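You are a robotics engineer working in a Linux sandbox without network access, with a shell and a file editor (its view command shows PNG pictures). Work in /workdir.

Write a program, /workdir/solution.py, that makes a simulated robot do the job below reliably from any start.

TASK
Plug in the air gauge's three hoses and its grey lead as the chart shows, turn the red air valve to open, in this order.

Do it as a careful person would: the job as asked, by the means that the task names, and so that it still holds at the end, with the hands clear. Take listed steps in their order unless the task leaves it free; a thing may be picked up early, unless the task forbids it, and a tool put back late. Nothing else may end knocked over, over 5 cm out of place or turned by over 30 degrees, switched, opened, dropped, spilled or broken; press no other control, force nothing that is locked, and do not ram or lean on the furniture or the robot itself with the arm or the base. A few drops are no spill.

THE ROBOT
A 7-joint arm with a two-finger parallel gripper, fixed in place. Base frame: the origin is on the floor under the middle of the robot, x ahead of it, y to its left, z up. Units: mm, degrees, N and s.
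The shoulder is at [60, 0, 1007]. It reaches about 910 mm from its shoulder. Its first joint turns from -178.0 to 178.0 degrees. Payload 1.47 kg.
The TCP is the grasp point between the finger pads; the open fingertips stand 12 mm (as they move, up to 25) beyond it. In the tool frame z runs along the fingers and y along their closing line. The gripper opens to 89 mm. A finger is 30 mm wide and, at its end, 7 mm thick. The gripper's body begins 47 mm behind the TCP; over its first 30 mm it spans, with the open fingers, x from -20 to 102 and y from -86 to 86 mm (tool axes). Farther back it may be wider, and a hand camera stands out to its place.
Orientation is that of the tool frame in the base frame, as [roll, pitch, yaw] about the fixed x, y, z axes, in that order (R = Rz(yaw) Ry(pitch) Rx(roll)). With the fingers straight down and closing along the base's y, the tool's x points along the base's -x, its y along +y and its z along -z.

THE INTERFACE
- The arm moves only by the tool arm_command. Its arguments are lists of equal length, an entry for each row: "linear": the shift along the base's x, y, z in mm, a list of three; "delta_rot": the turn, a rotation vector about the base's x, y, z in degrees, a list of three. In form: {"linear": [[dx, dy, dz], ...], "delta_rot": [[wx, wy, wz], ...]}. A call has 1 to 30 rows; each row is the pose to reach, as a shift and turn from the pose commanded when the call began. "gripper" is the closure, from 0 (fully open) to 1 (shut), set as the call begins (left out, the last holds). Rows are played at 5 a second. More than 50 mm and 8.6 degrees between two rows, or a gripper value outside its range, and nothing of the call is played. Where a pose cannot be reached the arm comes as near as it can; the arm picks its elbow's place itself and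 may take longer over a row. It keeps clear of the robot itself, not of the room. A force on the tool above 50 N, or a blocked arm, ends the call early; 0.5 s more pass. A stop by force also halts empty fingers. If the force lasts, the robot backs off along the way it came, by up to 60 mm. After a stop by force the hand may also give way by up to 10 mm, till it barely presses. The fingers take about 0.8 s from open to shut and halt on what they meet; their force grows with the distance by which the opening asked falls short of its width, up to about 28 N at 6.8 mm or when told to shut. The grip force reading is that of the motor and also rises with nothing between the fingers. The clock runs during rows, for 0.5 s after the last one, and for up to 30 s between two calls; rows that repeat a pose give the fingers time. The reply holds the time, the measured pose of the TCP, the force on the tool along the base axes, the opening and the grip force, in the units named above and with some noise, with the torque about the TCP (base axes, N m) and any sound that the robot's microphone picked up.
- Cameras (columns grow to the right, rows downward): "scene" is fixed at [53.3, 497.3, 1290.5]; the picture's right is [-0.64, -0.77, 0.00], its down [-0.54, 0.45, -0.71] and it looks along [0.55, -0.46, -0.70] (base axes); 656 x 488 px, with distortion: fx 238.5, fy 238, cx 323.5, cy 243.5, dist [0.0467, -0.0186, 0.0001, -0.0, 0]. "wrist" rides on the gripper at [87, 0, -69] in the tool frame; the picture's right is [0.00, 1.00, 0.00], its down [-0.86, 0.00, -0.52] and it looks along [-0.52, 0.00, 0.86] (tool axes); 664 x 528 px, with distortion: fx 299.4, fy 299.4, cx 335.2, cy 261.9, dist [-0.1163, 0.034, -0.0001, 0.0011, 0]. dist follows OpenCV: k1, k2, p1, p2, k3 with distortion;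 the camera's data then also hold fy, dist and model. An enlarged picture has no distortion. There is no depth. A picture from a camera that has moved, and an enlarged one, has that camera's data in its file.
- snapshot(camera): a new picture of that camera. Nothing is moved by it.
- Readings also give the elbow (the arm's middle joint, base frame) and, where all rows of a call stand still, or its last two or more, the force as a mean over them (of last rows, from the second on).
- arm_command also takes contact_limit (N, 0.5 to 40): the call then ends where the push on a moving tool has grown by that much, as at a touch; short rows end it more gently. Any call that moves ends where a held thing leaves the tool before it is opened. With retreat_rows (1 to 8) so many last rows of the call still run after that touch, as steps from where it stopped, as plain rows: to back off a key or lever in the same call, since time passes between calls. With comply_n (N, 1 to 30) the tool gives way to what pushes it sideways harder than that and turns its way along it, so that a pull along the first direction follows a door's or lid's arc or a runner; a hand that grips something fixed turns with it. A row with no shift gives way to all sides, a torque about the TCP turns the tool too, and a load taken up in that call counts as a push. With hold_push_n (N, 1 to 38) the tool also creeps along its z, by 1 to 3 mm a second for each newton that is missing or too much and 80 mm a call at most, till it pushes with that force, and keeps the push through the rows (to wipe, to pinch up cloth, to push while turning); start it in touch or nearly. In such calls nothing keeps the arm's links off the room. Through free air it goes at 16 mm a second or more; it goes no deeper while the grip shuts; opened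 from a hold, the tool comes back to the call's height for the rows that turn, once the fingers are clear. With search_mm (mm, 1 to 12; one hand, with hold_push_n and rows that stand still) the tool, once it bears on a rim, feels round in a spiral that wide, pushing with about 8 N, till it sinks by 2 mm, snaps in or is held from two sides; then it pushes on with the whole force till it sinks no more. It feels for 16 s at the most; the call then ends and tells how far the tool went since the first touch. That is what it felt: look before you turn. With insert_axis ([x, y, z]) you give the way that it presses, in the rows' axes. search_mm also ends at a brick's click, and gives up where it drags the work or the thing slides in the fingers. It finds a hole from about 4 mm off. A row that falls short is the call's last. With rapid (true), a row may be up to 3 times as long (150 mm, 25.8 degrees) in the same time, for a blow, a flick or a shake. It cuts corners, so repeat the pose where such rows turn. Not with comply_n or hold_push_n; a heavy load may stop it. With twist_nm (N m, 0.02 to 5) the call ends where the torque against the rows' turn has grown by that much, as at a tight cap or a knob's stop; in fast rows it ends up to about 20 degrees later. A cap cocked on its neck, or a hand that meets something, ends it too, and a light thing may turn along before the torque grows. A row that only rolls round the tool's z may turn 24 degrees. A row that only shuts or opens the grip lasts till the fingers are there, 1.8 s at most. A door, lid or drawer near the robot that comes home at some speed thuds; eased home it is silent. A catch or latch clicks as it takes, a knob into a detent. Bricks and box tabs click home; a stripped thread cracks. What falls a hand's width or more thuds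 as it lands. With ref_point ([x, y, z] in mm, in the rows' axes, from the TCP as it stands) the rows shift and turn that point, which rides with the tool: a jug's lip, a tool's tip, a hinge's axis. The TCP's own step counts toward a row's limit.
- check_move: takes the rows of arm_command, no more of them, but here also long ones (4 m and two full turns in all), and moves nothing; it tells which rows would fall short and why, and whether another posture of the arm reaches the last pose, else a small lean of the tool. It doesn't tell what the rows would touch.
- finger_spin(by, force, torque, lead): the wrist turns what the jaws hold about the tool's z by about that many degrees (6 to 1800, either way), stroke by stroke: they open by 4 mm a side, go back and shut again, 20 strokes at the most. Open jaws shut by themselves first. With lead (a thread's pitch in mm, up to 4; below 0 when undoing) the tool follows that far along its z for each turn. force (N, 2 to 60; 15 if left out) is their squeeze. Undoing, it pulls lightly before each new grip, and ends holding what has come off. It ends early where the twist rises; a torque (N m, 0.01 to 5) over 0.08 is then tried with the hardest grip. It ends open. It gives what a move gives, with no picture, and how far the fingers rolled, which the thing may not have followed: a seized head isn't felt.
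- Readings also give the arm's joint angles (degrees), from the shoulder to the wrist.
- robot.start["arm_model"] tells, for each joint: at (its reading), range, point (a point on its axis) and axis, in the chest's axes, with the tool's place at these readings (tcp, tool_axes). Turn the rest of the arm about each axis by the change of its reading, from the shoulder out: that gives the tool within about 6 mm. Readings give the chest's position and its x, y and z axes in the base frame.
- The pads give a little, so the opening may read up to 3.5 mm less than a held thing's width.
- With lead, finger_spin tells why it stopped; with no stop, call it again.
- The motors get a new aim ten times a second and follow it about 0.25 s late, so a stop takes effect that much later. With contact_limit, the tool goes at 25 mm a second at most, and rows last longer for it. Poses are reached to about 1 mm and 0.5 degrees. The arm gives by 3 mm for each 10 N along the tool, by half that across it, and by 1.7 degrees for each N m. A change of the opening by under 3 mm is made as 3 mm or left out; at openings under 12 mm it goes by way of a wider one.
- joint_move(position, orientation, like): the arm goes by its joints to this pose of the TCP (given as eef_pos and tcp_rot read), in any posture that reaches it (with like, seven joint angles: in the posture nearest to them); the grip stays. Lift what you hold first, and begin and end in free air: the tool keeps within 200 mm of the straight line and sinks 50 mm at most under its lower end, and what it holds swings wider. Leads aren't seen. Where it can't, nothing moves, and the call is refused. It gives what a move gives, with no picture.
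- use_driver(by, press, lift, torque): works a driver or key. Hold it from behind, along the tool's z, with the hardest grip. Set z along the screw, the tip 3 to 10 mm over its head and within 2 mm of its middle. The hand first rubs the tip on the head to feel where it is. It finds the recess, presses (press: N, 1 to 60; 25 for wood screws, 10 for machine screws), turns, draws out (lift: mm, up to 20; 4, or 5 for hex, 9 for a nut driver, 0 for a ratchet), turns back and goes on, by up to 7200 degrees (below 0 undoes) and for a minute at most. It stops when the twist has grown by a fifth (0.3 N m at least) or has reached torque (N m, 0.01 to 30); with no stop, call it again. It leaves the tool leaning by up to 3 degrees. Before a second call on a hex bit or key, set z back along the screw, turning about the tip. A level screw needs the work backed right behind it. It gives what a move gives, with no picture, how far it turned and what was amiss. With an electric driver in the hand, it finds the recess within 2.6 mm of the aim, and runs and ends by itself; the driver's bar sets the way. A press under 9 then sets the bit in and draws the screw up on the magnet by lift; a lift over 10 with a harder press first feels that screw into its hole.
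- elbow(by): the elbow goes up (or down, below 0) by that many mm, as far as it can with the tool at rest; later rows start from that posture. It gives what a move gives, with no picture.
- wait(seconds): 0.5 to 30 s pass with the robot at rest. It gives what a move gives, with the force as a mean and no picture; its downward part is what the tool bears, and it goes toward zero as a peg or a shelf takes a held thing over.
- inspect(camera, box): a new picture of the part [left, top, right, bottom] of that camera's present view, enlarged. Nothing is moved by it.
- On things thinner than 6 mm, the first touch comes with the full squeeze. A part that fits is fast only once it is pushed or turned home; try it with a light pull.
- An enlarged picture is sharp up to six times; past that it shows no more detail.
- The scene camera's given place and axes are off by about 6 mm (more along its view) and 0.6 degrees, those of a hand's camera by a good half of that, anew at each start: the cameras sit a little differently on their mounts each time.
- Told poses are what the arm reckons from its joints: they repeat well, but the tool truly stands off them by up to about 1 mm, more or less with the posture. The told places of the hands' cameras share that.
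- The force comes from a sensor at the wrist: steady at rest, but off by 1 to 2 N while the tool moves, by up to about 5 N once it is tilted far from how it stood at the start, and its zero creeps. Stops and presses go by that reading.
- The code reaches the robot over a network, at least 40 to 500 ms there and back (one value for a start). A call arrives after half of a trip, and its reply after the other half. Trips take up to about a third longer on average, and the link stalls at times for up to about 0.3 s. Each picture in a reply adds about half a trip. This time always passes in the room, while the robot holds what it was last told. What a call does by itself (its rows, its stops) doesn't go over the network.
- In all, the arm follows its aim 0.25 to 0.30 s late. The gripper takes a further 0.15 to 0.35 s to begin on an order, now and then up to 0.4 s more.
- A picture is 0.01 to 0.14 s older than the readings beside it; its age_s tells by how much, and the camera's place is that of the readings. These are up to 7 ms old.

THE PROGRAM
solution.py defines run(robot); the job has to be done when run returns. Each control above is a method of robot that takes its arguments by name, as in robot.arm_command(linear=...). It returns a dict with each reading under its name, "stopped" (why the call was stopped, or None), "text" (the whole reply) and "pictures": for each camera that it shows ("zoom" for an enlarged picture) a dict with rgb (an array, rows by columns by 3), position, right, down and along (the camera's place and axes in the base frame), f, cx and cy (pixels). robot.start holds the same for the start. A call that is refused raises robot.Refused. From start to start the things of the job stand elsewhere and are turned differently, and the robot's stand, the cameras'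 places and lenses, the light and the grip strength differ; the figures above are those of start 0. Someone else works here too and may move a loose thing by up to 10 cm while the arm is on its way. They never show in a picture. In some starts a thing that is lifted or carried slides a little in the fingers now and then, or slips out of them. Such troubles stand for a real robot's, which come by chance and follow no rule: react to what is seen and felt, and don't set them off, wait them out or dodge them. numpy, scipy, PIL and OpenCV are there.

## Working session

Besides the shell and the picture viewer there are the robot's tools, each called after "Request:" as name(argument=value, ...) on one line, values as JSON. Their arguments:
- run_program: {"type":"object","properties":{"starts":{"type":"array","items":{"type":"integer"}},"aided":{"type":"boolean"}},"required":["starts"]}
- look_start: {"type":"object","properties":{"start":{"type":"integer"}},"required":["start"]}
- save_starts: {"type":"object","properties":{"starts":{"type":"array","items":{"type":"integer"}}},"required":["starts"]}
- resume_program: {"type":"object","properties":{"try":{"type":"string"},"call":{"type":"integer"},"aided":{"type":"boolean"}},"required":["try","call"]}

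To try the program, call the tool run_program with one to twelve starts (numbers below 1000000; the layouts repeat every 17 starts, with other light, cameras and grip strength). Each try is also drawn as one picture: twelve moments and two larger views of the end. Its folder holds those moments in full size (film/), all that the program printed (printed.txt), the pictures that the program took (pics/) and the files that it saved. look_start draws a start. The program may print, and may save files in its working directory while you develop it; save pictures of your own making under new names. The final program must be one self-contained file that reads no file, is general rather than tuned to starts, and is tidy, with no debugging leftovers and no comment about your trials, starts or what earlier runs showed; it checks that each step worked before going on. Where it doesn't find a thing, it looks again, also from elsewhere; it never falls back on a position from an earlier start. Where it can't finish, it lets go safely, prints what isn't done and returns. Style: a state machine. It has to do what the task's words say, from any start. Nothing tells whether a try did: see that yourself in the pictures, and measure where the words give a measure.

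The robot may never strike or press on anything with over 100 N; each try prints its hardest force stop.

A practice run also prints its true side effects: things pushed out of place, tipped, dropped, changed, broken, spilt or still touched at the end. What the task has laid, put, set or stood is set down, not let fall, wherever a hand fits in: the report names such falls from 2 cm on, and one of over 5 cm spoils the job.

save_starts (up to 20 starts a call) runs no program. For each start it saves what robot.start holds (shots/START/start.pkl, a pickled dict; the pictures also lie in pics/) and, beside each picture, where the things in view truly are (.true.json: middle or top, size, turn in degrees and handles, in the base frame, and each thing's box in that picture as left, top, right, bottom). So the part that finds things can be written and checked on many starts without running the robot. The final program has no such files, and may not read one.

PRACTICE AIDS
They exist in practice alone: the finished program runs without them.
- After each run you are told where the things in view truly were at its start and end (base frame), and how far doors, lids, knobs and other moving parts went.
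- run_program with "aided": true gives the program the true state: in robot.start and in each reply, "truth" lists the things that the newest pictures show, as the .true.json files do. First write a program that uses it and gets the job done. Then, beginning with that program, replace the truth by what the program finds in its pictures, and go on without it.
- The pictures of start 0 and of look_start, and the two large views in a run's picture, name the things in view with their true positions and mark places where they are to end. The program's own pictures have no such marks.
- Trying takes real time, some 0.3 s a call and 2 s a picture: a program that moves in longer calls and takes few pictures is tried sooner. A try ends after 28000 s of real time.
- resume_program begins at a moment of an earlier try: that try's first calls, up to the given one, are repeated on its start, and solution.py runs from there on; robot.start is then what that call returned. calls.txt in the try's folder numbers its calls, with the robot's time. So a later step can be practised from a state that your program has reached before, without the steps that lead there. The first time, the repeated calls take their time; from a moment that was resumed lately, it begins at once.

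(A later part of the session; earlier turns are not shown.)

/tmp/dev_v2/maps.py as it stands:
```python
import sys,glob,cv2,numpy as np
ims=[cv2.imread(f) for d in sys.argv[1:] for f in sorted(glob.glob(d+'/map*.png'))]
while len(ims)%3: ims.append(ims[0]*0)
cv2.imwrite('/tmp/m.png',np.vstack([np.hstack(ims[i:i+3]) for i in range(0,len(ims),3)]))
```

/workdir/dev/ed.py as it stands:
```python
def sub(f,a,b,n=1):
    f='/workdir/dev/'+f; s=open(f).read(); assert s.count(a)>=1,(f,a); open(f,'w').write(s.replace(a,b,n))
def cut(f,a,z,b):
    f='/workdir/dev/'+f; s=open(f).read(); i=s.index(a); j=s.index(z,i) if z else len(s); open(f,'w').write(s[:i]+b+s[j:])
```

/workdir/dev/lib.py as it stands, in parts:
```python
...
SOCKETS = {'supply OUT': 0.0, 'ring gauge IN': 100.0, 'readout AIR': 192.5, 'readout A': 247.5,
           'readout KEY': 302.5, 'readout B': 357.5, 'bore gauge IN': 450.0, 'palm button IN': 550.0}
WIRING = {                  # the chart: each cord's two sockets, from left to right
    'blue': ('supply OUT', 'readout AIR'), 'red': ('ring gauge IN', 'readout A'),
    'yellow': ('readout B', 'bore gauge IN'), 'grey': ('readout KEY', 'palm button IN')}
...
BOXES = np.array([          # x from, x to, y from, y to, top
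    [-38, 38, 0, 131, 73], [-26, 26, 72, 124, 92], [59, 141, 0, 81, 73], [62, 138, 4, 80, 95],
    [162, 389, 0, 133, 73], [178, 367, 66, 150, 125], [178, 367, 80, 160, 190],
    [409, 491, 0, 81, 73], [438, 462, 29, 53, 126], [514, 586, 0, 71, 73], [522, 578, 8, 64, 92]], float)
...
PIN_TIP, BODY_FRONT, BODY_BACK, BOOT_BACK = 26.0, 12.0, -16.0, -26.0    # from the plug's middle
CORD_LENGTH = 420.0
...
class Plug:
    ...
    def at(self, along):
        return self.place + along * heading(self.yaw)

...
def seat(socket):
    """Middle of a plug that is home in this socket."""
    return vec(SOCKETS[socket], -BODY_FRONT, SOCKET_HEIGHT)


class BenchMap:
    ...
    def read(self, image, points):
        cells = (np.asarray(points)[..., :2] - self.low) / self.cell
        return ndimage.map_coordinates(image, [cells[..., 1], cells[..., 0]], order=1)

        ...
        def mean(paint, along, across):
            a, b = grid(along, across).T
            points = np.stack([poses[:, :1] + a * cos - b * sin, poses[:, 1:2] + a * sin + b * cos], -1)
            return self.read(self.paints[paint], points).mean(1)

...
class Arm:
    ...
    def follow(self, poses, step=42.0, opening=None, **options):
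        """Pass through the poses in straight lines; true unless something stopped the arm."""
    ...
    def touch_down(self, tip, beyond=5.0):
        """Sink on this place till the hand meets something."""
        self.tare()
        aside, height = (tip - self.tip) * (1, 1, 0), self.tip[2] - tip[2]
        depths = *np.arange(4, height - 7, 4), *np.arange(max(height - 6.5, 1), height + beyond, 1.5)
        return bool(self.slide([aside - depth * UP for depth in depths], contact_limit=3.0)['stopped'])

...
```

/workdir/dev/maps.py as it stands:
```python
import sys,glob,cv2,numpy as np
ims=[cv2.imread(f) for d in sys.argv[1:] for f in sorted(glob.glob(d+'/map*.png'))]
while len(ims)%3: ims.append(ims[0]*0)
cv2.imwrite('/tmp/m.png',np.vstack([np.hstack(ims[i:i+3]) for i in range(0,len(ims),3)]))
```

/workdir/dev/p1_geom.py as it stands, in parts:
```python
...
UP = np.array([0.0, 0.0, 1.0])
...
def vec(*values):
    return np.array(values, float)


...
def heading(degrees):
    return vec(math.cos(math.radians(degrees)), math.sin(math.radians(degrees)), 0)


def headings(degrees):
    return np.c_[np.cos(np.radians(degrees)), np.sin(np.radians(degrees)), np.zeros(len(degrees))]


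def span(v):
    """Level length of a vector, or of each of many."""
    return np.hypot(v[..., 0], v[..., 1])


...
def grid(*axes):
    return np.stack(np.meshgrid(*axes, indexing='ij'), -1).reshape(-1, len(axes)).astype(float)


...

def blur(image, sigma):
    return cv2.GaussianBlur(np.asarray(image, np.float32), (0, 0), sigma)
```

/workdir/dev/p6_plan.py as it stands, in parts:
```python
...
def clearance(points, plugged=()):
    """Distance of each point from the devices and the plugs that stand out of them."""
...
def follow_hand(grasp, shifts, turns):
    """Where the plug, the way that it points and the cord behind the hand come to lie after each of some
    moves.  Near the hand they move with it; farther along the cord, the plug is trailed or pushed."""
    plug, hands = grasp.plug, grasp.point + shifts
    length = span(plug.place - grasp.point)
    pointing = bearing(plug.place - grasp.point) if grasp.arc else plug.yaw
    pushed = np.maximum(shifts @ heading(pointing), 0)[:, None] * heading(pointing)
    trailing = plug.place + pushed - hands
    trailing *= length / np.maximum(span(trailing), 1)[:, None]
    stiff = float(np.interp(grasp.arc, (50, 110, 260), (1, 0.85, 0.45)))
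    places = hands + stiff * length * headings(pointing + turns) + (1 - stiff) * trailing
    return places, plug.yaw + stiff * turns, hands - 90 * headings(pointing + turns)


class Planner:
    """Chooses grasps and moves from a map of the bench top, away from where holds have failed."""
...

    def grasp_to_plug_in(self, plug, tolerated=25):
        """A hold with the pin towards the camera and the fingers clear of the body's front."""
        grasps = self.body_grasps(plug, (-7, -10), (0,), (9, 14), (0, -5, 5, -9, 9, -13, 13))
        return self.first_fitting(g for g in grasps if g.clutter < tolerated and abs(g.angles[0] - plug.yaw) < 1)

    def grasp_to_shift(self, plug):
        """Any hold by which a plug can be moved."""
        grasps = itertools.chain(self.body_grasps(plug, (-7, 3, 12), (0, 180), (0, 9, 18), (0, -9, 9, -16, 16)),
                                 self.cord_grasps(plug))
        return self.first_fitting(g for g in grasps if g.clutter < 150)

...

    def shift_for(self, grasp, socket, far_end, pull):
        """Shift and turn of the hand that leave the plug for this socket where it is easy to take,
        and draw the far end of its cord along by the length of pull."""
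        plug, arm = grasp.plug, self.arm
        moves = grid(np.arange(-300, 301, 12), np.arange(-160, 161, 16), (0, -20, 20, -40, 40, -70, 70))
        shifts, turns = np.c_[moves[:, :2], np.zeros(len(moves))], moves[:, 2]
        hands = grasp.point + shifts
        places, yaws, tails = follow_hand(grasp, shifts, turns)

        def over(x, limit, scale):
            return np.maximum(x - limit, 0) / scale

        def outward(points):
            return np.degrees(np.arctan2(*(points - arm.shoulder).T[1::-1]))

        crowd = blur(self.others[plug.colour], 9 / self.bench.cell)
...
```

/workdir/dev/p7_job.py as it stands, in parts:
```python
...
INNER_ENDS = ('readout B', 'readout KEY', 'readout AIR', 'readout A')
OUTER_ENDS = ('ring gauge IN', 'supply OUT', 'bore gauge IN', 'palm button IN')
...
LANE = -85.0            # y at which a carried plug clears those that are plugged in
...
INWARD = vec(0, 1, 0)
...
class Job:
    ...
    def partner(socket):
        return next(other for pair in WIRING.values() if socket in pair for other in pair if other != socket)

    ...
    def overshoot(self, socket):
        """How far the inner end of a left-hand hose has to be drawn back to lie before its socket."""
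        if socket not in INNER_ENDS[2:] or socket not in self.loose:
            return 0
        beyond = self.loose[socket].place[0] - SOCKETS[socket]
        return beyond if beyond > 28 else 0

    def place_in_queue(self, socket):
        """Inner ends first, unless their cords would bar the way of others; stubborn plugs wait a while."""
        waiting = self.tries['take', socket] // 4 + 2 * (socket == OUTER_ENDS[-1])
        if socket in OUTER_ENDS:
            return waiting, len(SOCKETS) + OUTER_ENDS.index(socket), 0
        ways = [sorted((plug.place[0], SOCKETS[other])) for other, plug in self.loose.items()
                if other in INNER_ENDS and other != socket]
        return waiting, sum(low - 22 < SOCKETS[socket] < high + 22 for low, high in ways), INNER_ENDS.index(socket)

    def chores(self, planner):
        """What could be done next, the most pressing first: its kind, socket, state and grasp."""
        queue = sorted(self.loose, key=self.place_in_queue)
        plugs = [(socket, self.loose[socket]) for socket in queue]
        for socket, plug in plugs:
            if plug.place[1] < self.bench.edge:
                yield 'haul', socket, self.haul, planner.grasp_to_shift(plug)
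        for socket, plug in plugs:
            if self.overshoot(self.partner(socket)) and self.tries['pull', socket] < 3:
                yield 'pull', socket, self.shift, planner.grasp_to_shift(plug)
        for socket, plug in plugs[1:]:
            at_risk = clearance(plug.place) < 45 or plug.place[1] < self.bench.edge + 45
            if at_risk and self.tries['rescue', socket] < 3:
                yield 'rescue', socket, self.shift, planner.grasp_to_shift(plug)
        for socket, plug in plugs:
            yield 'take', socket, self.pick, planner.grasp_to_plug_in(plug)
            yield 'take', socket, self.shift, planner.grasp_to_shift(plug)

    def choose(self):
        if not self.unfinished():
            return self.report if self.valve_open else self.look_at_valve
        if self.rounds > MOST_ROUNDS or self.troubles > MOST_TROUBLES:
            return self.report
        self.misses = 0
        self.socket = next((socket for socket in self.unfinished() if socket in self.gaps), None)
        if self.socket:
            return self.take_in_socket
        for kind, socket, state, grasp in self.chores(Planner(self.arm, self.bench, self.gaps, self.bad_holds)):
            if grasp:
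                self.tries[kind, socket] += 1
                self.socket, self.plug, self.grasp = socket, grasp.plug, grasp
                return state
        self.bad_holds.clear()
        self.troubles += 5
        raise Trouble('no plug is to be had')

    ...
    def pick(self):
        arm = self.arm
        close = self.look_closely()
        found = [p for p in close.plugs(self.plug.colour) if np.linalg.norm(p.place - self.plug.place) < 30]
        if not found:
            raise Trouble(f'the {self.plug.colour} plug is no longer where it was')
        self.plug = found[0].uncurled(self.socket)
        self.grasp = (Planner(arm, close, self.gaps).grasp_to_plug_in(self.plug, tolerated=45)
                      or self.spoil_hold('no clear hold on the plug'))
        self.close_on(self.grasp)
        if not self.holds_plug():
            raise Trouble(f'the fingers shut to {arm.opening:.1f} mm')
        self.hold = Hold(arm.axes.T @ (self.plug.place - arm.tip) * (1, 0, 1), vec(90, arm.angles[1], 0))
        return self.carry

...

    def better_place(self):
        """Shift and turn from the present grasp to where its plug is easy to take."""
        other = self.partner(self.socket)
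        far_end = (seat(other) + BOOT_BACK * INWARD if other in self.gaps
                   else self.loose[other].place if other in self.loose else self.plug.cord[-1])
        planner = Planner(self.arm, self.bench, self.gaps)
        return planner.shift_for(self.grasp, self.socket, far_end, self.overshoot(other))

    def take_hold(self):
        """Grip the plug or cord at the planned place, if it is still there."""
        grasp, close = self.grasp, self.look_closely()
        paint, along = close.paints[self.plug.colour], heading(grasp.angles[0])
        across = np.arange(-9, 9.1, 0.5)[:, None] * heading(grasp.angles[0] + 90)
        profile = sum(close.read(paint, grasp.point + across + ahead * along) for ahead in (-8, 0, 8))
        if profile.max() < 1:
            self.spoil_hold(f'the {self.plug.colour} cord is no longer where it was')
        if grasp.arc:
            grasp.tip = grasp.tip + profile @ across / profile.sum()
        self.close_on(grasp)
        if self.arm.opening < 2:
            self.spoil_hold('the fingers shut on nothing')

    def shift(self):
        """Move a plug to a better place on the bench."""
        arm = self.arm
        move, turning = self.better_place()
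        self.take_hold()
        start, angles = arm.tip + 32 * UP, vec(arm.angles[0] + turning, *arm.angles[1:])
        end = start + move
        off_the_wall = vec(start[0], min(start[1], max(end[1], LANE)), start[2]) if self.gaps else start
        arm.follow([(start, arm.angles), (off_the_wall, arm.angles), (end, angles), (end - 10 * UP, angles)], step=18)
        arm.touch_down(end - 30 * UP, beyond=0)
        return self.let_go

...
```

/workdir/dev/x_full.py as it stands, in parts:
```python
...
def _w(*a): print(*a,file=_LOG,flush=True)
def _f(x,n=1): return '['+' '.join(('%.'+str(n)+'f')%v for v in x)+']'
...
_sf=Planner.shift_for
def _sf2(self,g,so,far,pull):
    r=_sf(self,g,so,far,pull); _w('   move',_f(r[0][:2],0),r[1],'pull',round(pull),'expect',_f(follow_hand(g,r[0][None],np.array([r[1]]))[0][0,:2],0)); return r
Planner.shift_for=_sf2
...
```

View /tmp/m.png

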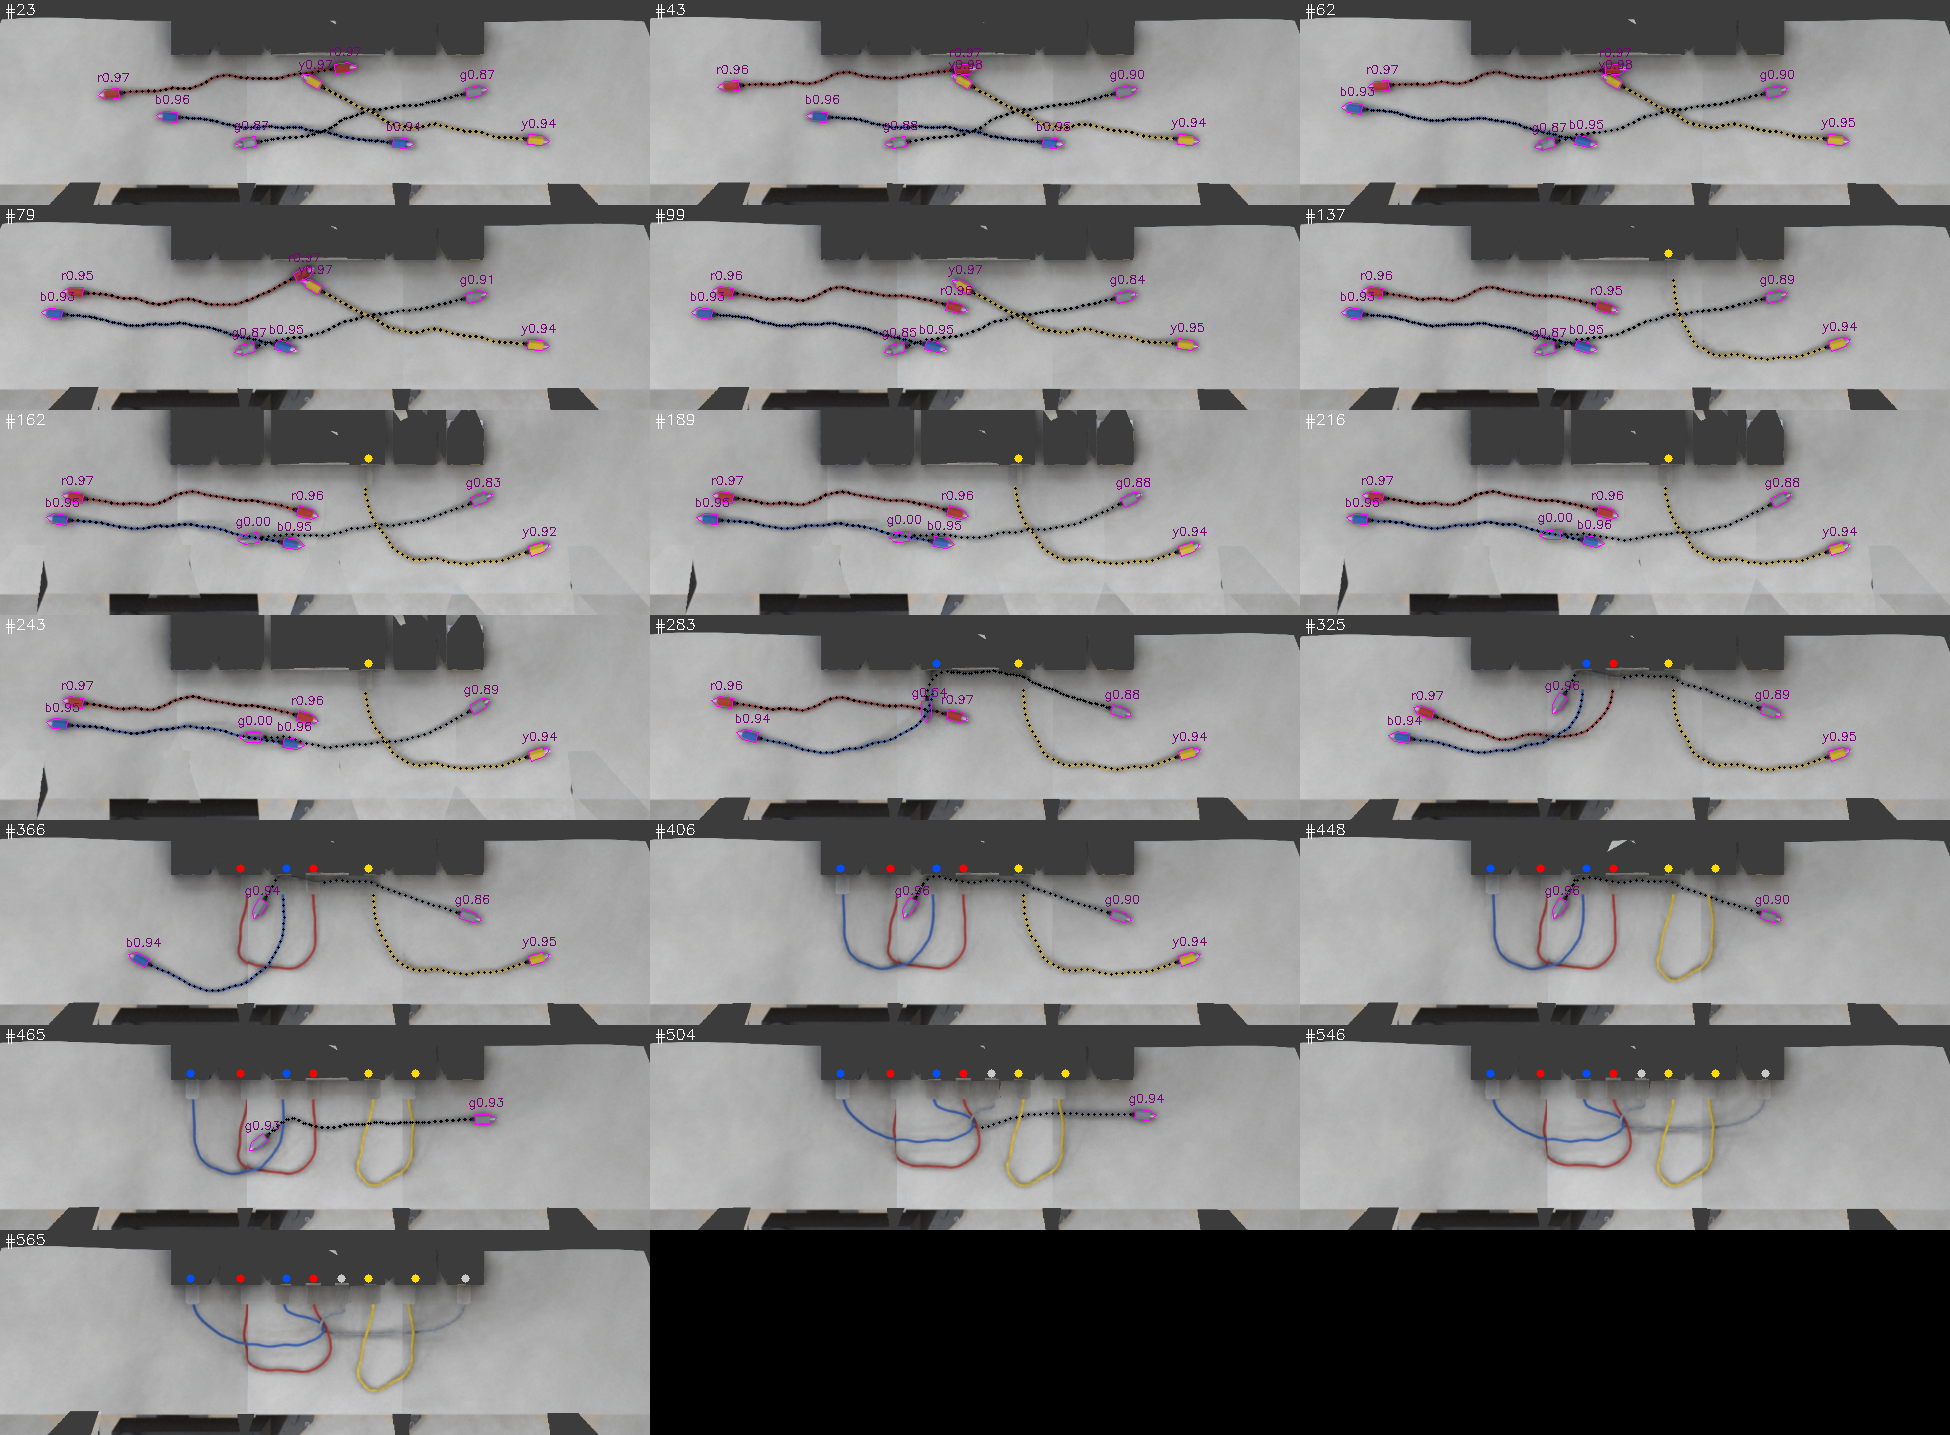

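```bash
cd /workdir && python3 dev/maps.py runs/015_start15; grep -n -B7 -A4 "stopped on the way" runs/015_start6/log.txt | cut -c1-190 | head -40;  grep -n -B6 "cannot reach\|came down" runs/015_start4/log.txt | cut -c1-220
```

```text
226-  #201 t363 [173.7 -76.2 94.9] [5.6 12.2 0.0] F [0.2 0.8 0.0] w 27.6  J [3 -18 44 86] 
227-  #203 t365 [241.0 -70.6 26.5] [6.3 9.0 -0.1] F [0.2 0.5 0.0] w 27.6  J [-2 -13 35 74] 
228-  #204 t366 [240.9 -70.7 26.5] [6.3 9.0 -0.1] F [0.1 0.4 -0.2] w 27.6  J [-2 -13 35 74] 
229-  #205 t369 [240.6 -69.1 2.4] [6.3 9.0 -0.1] F [0.1 -0.1 0.5] w 27.6  J [-2 -13 32 75] stopped in row 11: the force on the tool changed by as much 
230-  #206 t372 [240.5 -69.0 2.6] [6.3 9.0 -0.1] F [0.1 0.2 0.6] w 16.4  J [-2 -13 32 75] 
231-== carry readout A red [247 -69] 6 arc 0 [6 9 0] open 28 clutter 0
232-  #207 t373 [241.9 -91.6 50.5] [17.6 8.9 0.0] F [0.1 -0.4 0.1] w 0.0  J [0 -12 34 61] stopped in row 5: the held thing left the tool; the commande
233:!! TROUBLE carry stopped on the way to the socket
234-== recover
235-== let_go
236-  #208 t375 [241.7 -91.6 50.4] [17.5 8.8 0.0] F [-0.1 -0.1 0.1] w 17.8  J [0 -12 34 61] 
237-  #209 t377 [238.7 -92.2 150.2] [17.5 8.8 0.1] F [-0.1 0.0 0.1] w 17.8  J [2 -10 49 58] 
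--
433-  #379 t663 [524.5 -186.4 95.2] [47.7 11.9 0.1] F [-0.3 0.5 -0.0] w 28.0  J [29 -17 40 0] 
434-  #381 t665 [568.4 -138.3 26.6] [47.3 8.9 -0.3] F [-0.3 0.5 0.4] w 28.0  J [23 -22 46 3] 
435-  #382 t667 [568.3 -138.3 26.6] [47.3 8.9 -0.3] F [-0.2 0.4 0.2] w 28.0  J [23 -22 46 3] 
436-  #383 t670 [569.0 -137.1 2.6] [47.4 8.9 -0.2] F [0.1 -0.1 0.7] w 28.0  J [22 -23 44 3] stopped in row 12: the force on the tool changed by as much 
437-  #384 t672 [568.9 -137.1 2.7] [47.4 8.9 -0.2] F [-0.1 0.1 0.4] w 16.4  J [22 -23 44 3] 
438-== carry bore gauge IN yellow [573 -133] 47 arc 0 [47 9 0] open 28 clutter 0
439-  #385 t675 [452.3 -91.8 50.2] [89.4 8.8 -0.2] F [-0.0 -0.4 0.2] w 0.0  J [36 -24 46 -28] stopped in row 10: the held thing left the tool; the command
440:!! TROUBLE carry stopped on the way to the socket
441-== recover
442-== let_go
443-  #386 t677 [452.3 -91.7 50.2] [89.3 8.8 -0.1] F [-0.0 -0.3 0.2] w 17.8  J [36 -24 46 -28] 
444-  #387 t678 [452.1 -95.0 150.4] [89.4 8.8 -0.1] F [-0.1 -0.3 0.1] w 17.8  J [40 -18 57 -32] 
46-   move [-120 64] 0.0 pull 111 expect [-278 -143]
47-  #46 t102 [-87.1 -198.7 95.0] [187.4 12.0 0.4] F [-0.1 0.2 0.0] w 28.6  J [36 32 48 -107] 
48-  #48 t104 [-151.9 -206.3 50.9] [187.0 9.2 0.1] F [-0.1 -0.1 0.1] w 28.6  J [-55 0 29 -71]  out of reach, approached as far as the arm can: row 3 (row 3: the arm 
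49-  #49 t105 [-151.8 -206.3 50.9] [186.9 9.3 0.0] F [-0.0 -0.0 0.2] w 28.6  J [-55 0 29 -71]  out of reach, approached as far as the arm can: row 1 (row 1: the arm 
50-  #50 t106 [-151.8 -206.2 51.0] [186.9 9.3 0.0] F [-0.1 -0.2 0.2] w 28.6  J [-55 0 29 -71]  out of reach, approached as far as the arm can: row 1 (row 1: the arm 
51-  #51 t107 [-151.8 -206.2 51.0] [186.9 9.3 0.0] F [0.1 -0.1 0.3] w 28.6  J [-55 0 29 -71]  out of reach, approached as far as the arm can: row 1 (row 1: the arm 
52:!! TROUBLE shift cannot reach the hold
--
64-== shift supply OUT blue [-159 -207] 187 arc 24.0 [189 0 0] open 18 clutter 0
65-   move [-120 64] 0.0 pull 111 expect [-279 -143]
66-  #61 t128 [-43.9 -191.2 94.7] [188.5 11.9 0.2] F [-0.0 -0.1 0.3] w 17.7  J [36 32 49 -115] 
67-  #63 t130 [-108.9 -200.4 24.3] [188.3 0.2 0.2] F [-0.0 -0.1 0.3] w 17.7  J [-3 0 28 -74] 
68-  #64 t132 [-108.7 -200.4 24.3] [188.3 0.3 0.1] F [0.0 -0.2 0.2] w 17.7  J [-3 0 28 -74] 
69-  #65 t134 [-108.9 -200.6 12.4] [188.3 0.2 0.1] F [-0.1 0.2 -0.1] w 17.7  J [-58 0 26 -74]  out of reach, approached as far as the arm can: row 4 (row 4: the arm 
70:!! TROUBLE shift the fingers came down on something
```

View /tmp/m.png

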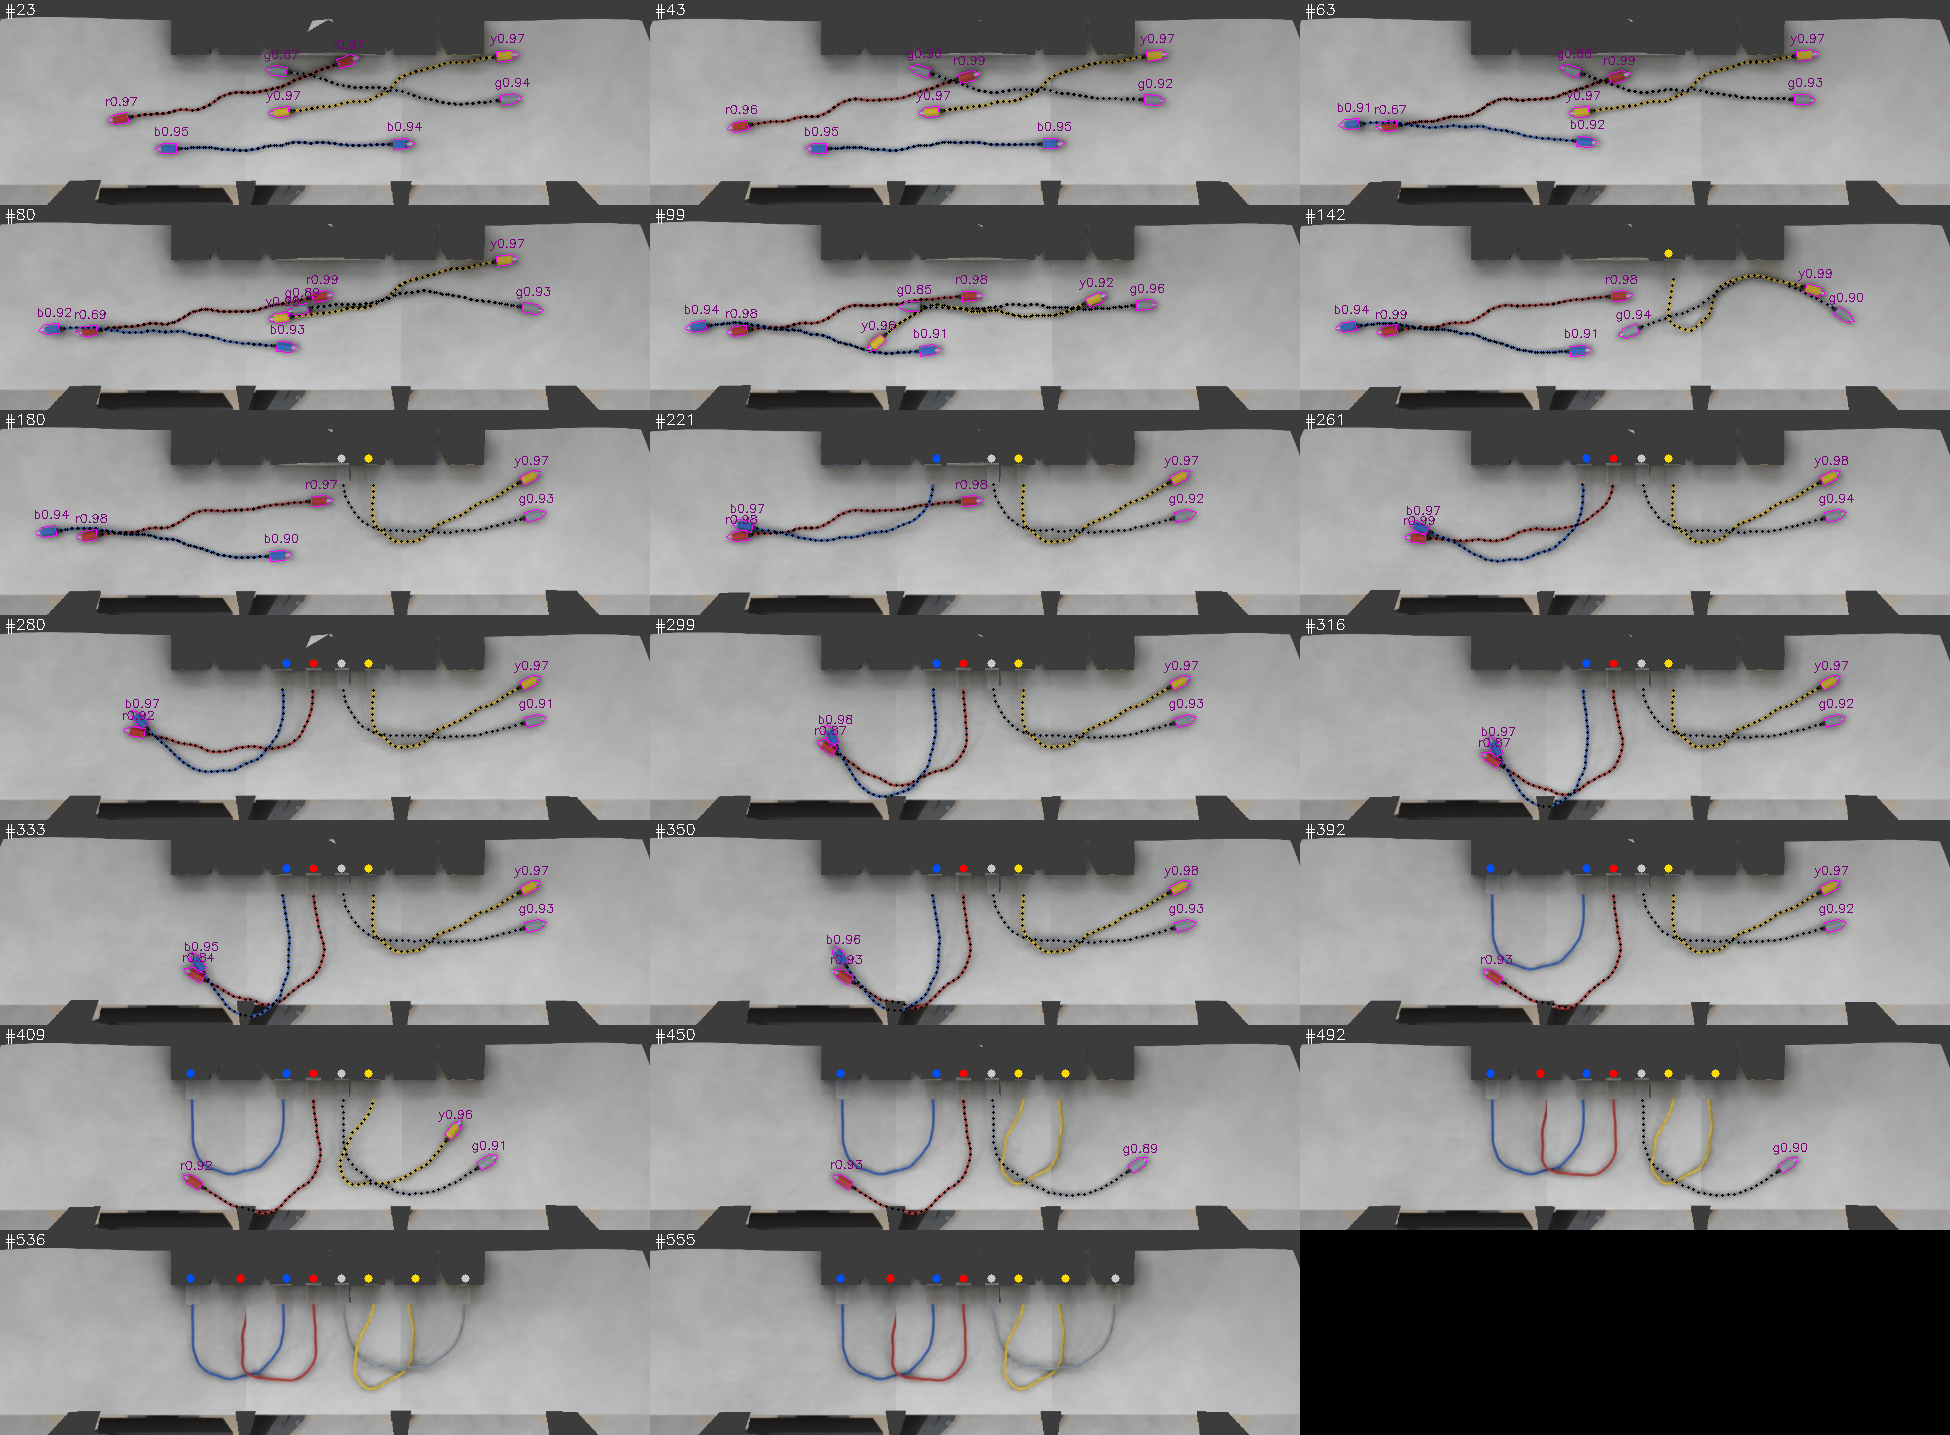

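```bash
cd /workdir && python3 - <<'E'
import sys; sys.path.insert(0,'/workdir/dev')
from ed import *
sub('p6_plan.py',"(50, 110, 260), (1, 0.85, 0.45)","(50, 130, 190, 270), (1, 0.9, 0.6, 0.2)")
cut('p6_plan.py','    def shift_for(',None,'''    def shift_for(self, grasp, far_end, errand):
        """Shift and turn of the hand that leave the plug where it is easy to take.  The errand gives the cost
        of the plug's places and of how far the hand draws away from the cord's far end."""
        plug, arm = grasp.plug, self.arm
        moves = grid(np.arange(-300, 301, 12), np.arange(-160, 161, 16), (0, -20, 20, -40, 40, -70, 70))
        shifts, turns = np.c_[moves[:, :2], np.zeros(len(moves))], moves[:, 2]
        hands = grasp.point + shifts
        places, yaws, tails = follow_hand(grasp, shifts, turns)
        drawn = span(hands - far_end) - span(grasp.point - far_end)

        def outward(points):
            return np.degrees(np.arctan2(*(points - arm.shoulder).T[1::-1]))

        effort = np.abs(shifts @ heading(grasp.angles[0] + 90)) / 120 + span(shifts) / 200 + np.abs(turns) / 70
        room = clearance(places, self.plugged)
        walls = (over(-room, -60, 3) + over(-room, -95, 35) + over(places[:, 1], -50, 40)
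                 + over(-clearance(hands, self.plugged), -min(70, clearance(grasp.point, self.plugged)), 1)
                 + over(-clearance(tails), -15, 10))
        edges = over(self.bench.edge + 100 - places[:, 1], 0, 40) + over(-places[:, 0], 330, 4)
        for points, margin in ((places, 55), (hands, 35), (tails, 10)):
            edges += over(self.bench.edge + margin - points[:, 1], 0, 4)
        reach = (over(span(places - arm.shoulder), arm.stretch + 30, 8) + over(-span(places - arm.shoulder), -320, 10)
                 + over(span(hands - arm.shoulder), arm.stretch + 60, 1) + over(np.abs(yaws - outward(places)), 135, 5)
                 + over(np.abs(grasp.angles[0] + turns - outward(hands)), 150, 1))
        if any(end in self.plugged for end in WIRING[plug.colour]):
            reach += over(drawn, max(CORD_LENGTH - grasp.arc - 40 - span(grasp.point - far_end), 0), 2)
        crowding = self.crowding(grasp, places, yaws, hands, tails)
        best = np.argmin(effort + walls + edges + reach + crowding + errand(places, drawn))
        return shifts[best], turns[best]

    def crowding(self, grasp, places, yaws, hands, tails):
        """Cost of laying a plug and its cord on others, and of dragging the plug against them."""
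        plug = grasp.plug
        crowd = blur(self.others[plug.colour], 9 / self.bench.cell)
        cost = 8 * sum(self.bench.read(crowd, places + along * headings(yaws)) for along in (-25, -7, 12))
        cost += sum(self.bench.read(crowd, hands + part * (tails - hands)) for part in (0, 0.3, 0.6, 0.9, 1.2))
        if grasp.arc > 55:
            ways = places - plug.place
            met = np.max([self.bench.read(crowd, plug.place + part * ways) for part in np.linspace(0, 1, 12)], 0)
            sideways = np.abs(ways @ heading(plug.yaw + 90)) / np.maximum(span(ways), 1)
            cost += (met - self.bench.read(crowd, plug.place[None])) * (1 + 14 * sideways ** 2)
        return cost
''')
sub('p1_geom.py','''def blur(''','''def over(x, limit, scale):
    """By how many times the scale x exceeds a limit."""
    return np.maximum(x - limit, 0) / scale


def blur(''')
f='p7_job.py'
cut(f,'    def better_place','    def take_hold','''    def errand(self, places, drawn):
        """Cost of places for the chosen plug, and of drawing its cord's other end along by so much."""
        plug, goal, other = self.plug, SOCKETS[self.socket], self.partner(self.socket)
        pull = self.overshoot(other)
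        cost = np.abs(drawn - pull) / 12 if other in INNER_ENDS and other in self.loose else 0
        if pull:
            lie = {socket: self.loose[socket].cord[:35, 1].mean() for socket in OUTER_ENDS[:2] if socket in self.loose}
            return cost + np.abs(places[:, 1] - (-155 if lie[self.socket] == min(lie.values()) else -55)) / 30
        astray = np.abs(places[:, 0] - goal)
        return (cost + astray / 900 + over(astray, max(abs(plug.place[0] - goal), 20), 30)
                + over(-span(places - plug.place), -min(30 + 20 * self.stubborn(self.socket), 90), 6))

    def better_place(self):
        """Shift and turn from the present grasp to where its plug is easy to take."""
        other = self.partner(self.socket)
        far_end = (seat(other) + BOOT_BACK * INWARD if other in self.gaps
                   else self.loose[other].place if other in self.loose else self.plug.cord[-1])
        return Planner(self.arm, self.bench, self.gaps).shift_for(self.grasp, far_end, self.errand)

''')
sub(f,'''    def place_in_queue(''','''    def stubborn(self, socket):
        """How often the plug for this socket has been shifted in vain."""
        return self.tries['shift', socket]

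    def neighbours(self, socket):
        """Sockets of the other loose plugs that lie, with the start of their cords, against the plug for this one."""
        plug = self.loose[socket]
        return [other for other, near in self.loose.items() if near.colour != plug.colour
                and span(np.vstack([near.place, near.cord[:25]]) - plug.at(-10)).min() < 28]

    def place_in_queue(''')
sub(f,"self.tries['take', socket] // 4","(self.tries['pick', socket] + self.tries['shift', socket]) // 6")
sub(f,"at_risk = clearance(plug.place) < 45 or plug.place[1] < self.bench.edge + 45","x, y, _ = plug.place\n            at_risk = y < self.bench.edge + 45 or y > -45 and BOXES[:, 0].min() < x < BOXES[:, 1].max()")
sub(f,'''            yield 'take', socket, self.pick, planner.grasp_to_plug_in(plug)
            yield 'take', socket, self.shift, planner.grasp_to_shift(plug)
''','''            yield 'pick', socket, self.pick, planner.grasp_to_plug_in(plug, self.clutter_borne(socket))
            if self.stubborn(socket) > self.tries['clear', socket]:
                self.tries['clear', socket] += 1
                for other in self.neighbours(socket):
                    yield 'shift', other, self.shift, planner.grasp_to_shift(self.loose[other])
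            yield 'shift', socket, self.shift, planner.grasp_to_shift(plug)
''')
sub(f,'''    def neighbours(''','''    def clutter_borne(self, socket):
        return 25 + 20 * min(self.stubborn(socket), 3)

    def neighbours(''')
sub(f,"grasp_to_plug_in(self.plug, tolerated=45)","grasp_to_plug_in(self.plug, self.clutter_borne(self.socket) + 20)")
sub('p6_plan.py',"def grasp_to_plug_in(self, plug, tolerated=25)","def grasp_to_plug_in(self, plug, tolerated)")
sub(f,'''                self.tries[kind, socket] += 1
                self.socket, self.plug, self.grasp = socket, grasp.plug, grasp
''','''                self.socket, self.plug, self.grasp = socket, grasp.plug, grasp
                self.tries[kind, socket] += 1
''')
sub(f,'''        """How often the plug for this socket has been shifted in vain."""
        return self.tries['shift', socket]''','''        """How often the plug for this socket has had to be shifted."""
        return self.tries['shift', socket]''')
sub(f,"-min(30 + 20 * self.stubborn(self.socket), 90)","-np.clip(25 * self.stubborn(self.socket), 30, 90)")
sub(f,'''        start, angles = arm.tip + 32 * UP, vec(arm.angles[0] + turning, *arm.angles[1:])
        end = start + move
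        off_the_wall = vec(start[0], min(start[1], max(end[1], LANE)), start[2]) if self.gaps else start
        arm.follow([(start, arm.angles), (off_the_wall, arm.angles), (end, angles), (end - 10 * UP, angles)], step=18)
        arm.touch_down(end - 30 * UP, beyond=0)
''','''        lift = (75 if self.stubborn(self.socket) > 2 else 32) * UP
        start, end, angles = arm.tip, arm.tip + move, arm.angles + (turning, 0, 0)
        off_the_wall = vec(start[0], min(start[1], max(end[1], LANE)), start[2]) if self.gaps else start
        arm.follow([(start + lift, arm.angles), (off_the_wall + lift, arm.angles), (end + lift, angles),
                    (end + 22 * UP, angles)], step=18)
        arm.touch_down(end + 2 * UP, beyond=0)
''')
s=open('/workdir/dev/x_full.py').read()
s=s.replace("def _sf2(self,g,so,far,pull):\n    r=_sf(self,g,so,far,pull); _w('   move',_f(r[0][:2],0),r[1],'pull',round(pull),","def _sf2(self,g,far,e):\n    r=_sf(self,g,far,e); _w('   move',_f(r[0][:2],0),r[1],").replace("l[:70]","l[:70]+('..'+l[70:260] if 'reach' in l else '')")
open('/workdir/dev/x_full.py','w').write(s)
E
dev/build.sh dbg.py x_full.py; python3 dev/t_choose.py runs/015_start10:{0,1,2,3,5,6} runs/015_start15:{0,1,2,3,4,8} runs/015_start4:{0,1,5} runs/015_start13:{0,1,2,3,4} | sed 's/runs.015_//; s/array//g; s/np.float64//' | cut -c1-150
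```

```text
start10:0 shift {('pull', 'ring gauge IN'): 1} [-151.  -78.    7.] 0 [187.   9.   0.] 0 (([-60.,  16.,   0.]), (0.0)) t 0.8 0.0 0.0
start10:1 shift {('pull', 'supply OUT'): 1} [ -35. -124.    7.] 0 [176.   9.   0.] 0 (([-228.,  -32.,    0.]), (0.0)) t 0.8 0.0 0.0
start10:2 shift {('rescue', 'readout A'): 1} [-50. -55.   2.] 276.0 [194.   0.   0.] 0 (([-48., -32.,   0.]), (-20.0)) t 0.8 0.2 0.0
start10:3 shift {('rescue', 'readout A'): 1} [158. -63.   2.] 48.0 [27.  0.  0.] 0 (([  0., -16.,   0.]), (-40.0)) t 0.8 0.0 0.0
start10:5 shift {('shift', 'readout KEY'): 1} [ 220. -155.    2.] 84.0 [7. 0. 0.] 0 (([108.,  32.,   0.]), (0.0)) t 0.8 0.1 0.0
start10:6 shift {('shift', 'readout KEY'): 1} [ 241. -142.    2.] 96.0 [-2.  0.  0.] 0 (([0., 0., 0.]), (-20.0)) t 1.1 0.0 0.0
start15:0 shift {('pull', 'ring gauge IN'): 1} [-134. -127.    7.] 0 [189.   9.   0.] 0 (([-72.,  64.,   0.]), (0.0)) t 0.7 0.0 0.0
start15:1 shift {('pull', 'supply OUT'): 1} [ -37. -188.    7.] 0 [181.   9.   0.] 0 (([-228.,   32.,    0.]), (-20.0)) t 0.7 0.0 0.0
start15:2 shift {('rescue', 'readout KEY'): 1} [278. -71.   2.] 96.0 [-14.   0.   0.] 0 (([180., -48.,   0.]), (20.0)) t 0.8 0.1 0.0
start15:3 pick {('pick', 'readout B'): 1} [ 188. -116.    7.] 0 [187.   9.   0.] 15 None t 0.8 0.0 0.0
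start15:4 pick {('pick', 'readout B'): 1} [  79. -157.    7.] 0 [222.   9.   0.] 1 None t 0.9 0.0 0.0
start15:8 shift {('shift', 'ring gauge IN'): 1} [ -24. -150.    2.] 96.0 [180.   0.   0.] 0 (([120.,   0.,   0.]), (0.0)) t 0.6 0.0 0.0
start4:0 shift {('pull', 'ring gauge IN'): 1} [-31. -61.   7.] 0 [179.   9.  -9.] 0 (([-180.,    0.,    0.]), (0.0)) t 0.8 0.0 0.0
start4:1 shift {('pull', 'supply OUT'): 1} [-152. -206.    7.] 0 [187.   9.   0.] 0 (([-120.,   48.,    0.]), (0.0)) t 0.7 0.0 0.0
start4:5 shift {('shift', 'readout KEY'): 1} [ 275. -101.    2.] 84.0 [-24.   0.   0.] 0 (([ 96., -48.,   0.]), (0.0)) t 0.6 0.1 0.0
start13:0 shift {('pull', 'ring gauge IN'): 1} [-44. -37.   7.] 0 [1. 9. 0.] 0 (([-168.,  -16.,    0.]), (0.0)) t 0.8 0.0 0.0
start13:1 shift {('pull', 'supply OUT'): 1} [-166.  -95.    7.] 0 [175.   9.   0.] 0 (([-96., -64.,   0.]), (0.0)) t 0.9 0.0 0.0
start13:2 shift {('rescue', 'readout KEY'): 1} [ 143. -215.    7.] 0 [194.   9.   0.] 0 (([36., 48.,  0.]), (0.0)) t 0.8 0.0 0.0
start13:3 shift {('rescue', 'readout A'): 1} [126. -54.   2.] 96.0 [11.  8.  5.] 0 (([-24., -16.,   0.]), (-20.0)) t 1.2 0.1 0.0
start13:4 shift {('shift', 'readout B'): 1} [275. -69.   2.] 72.0 [-11.   0.   0.] 0 (([ 96., -32.,   0.]), (0.0)) t 0.8 0.0 0.0
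```

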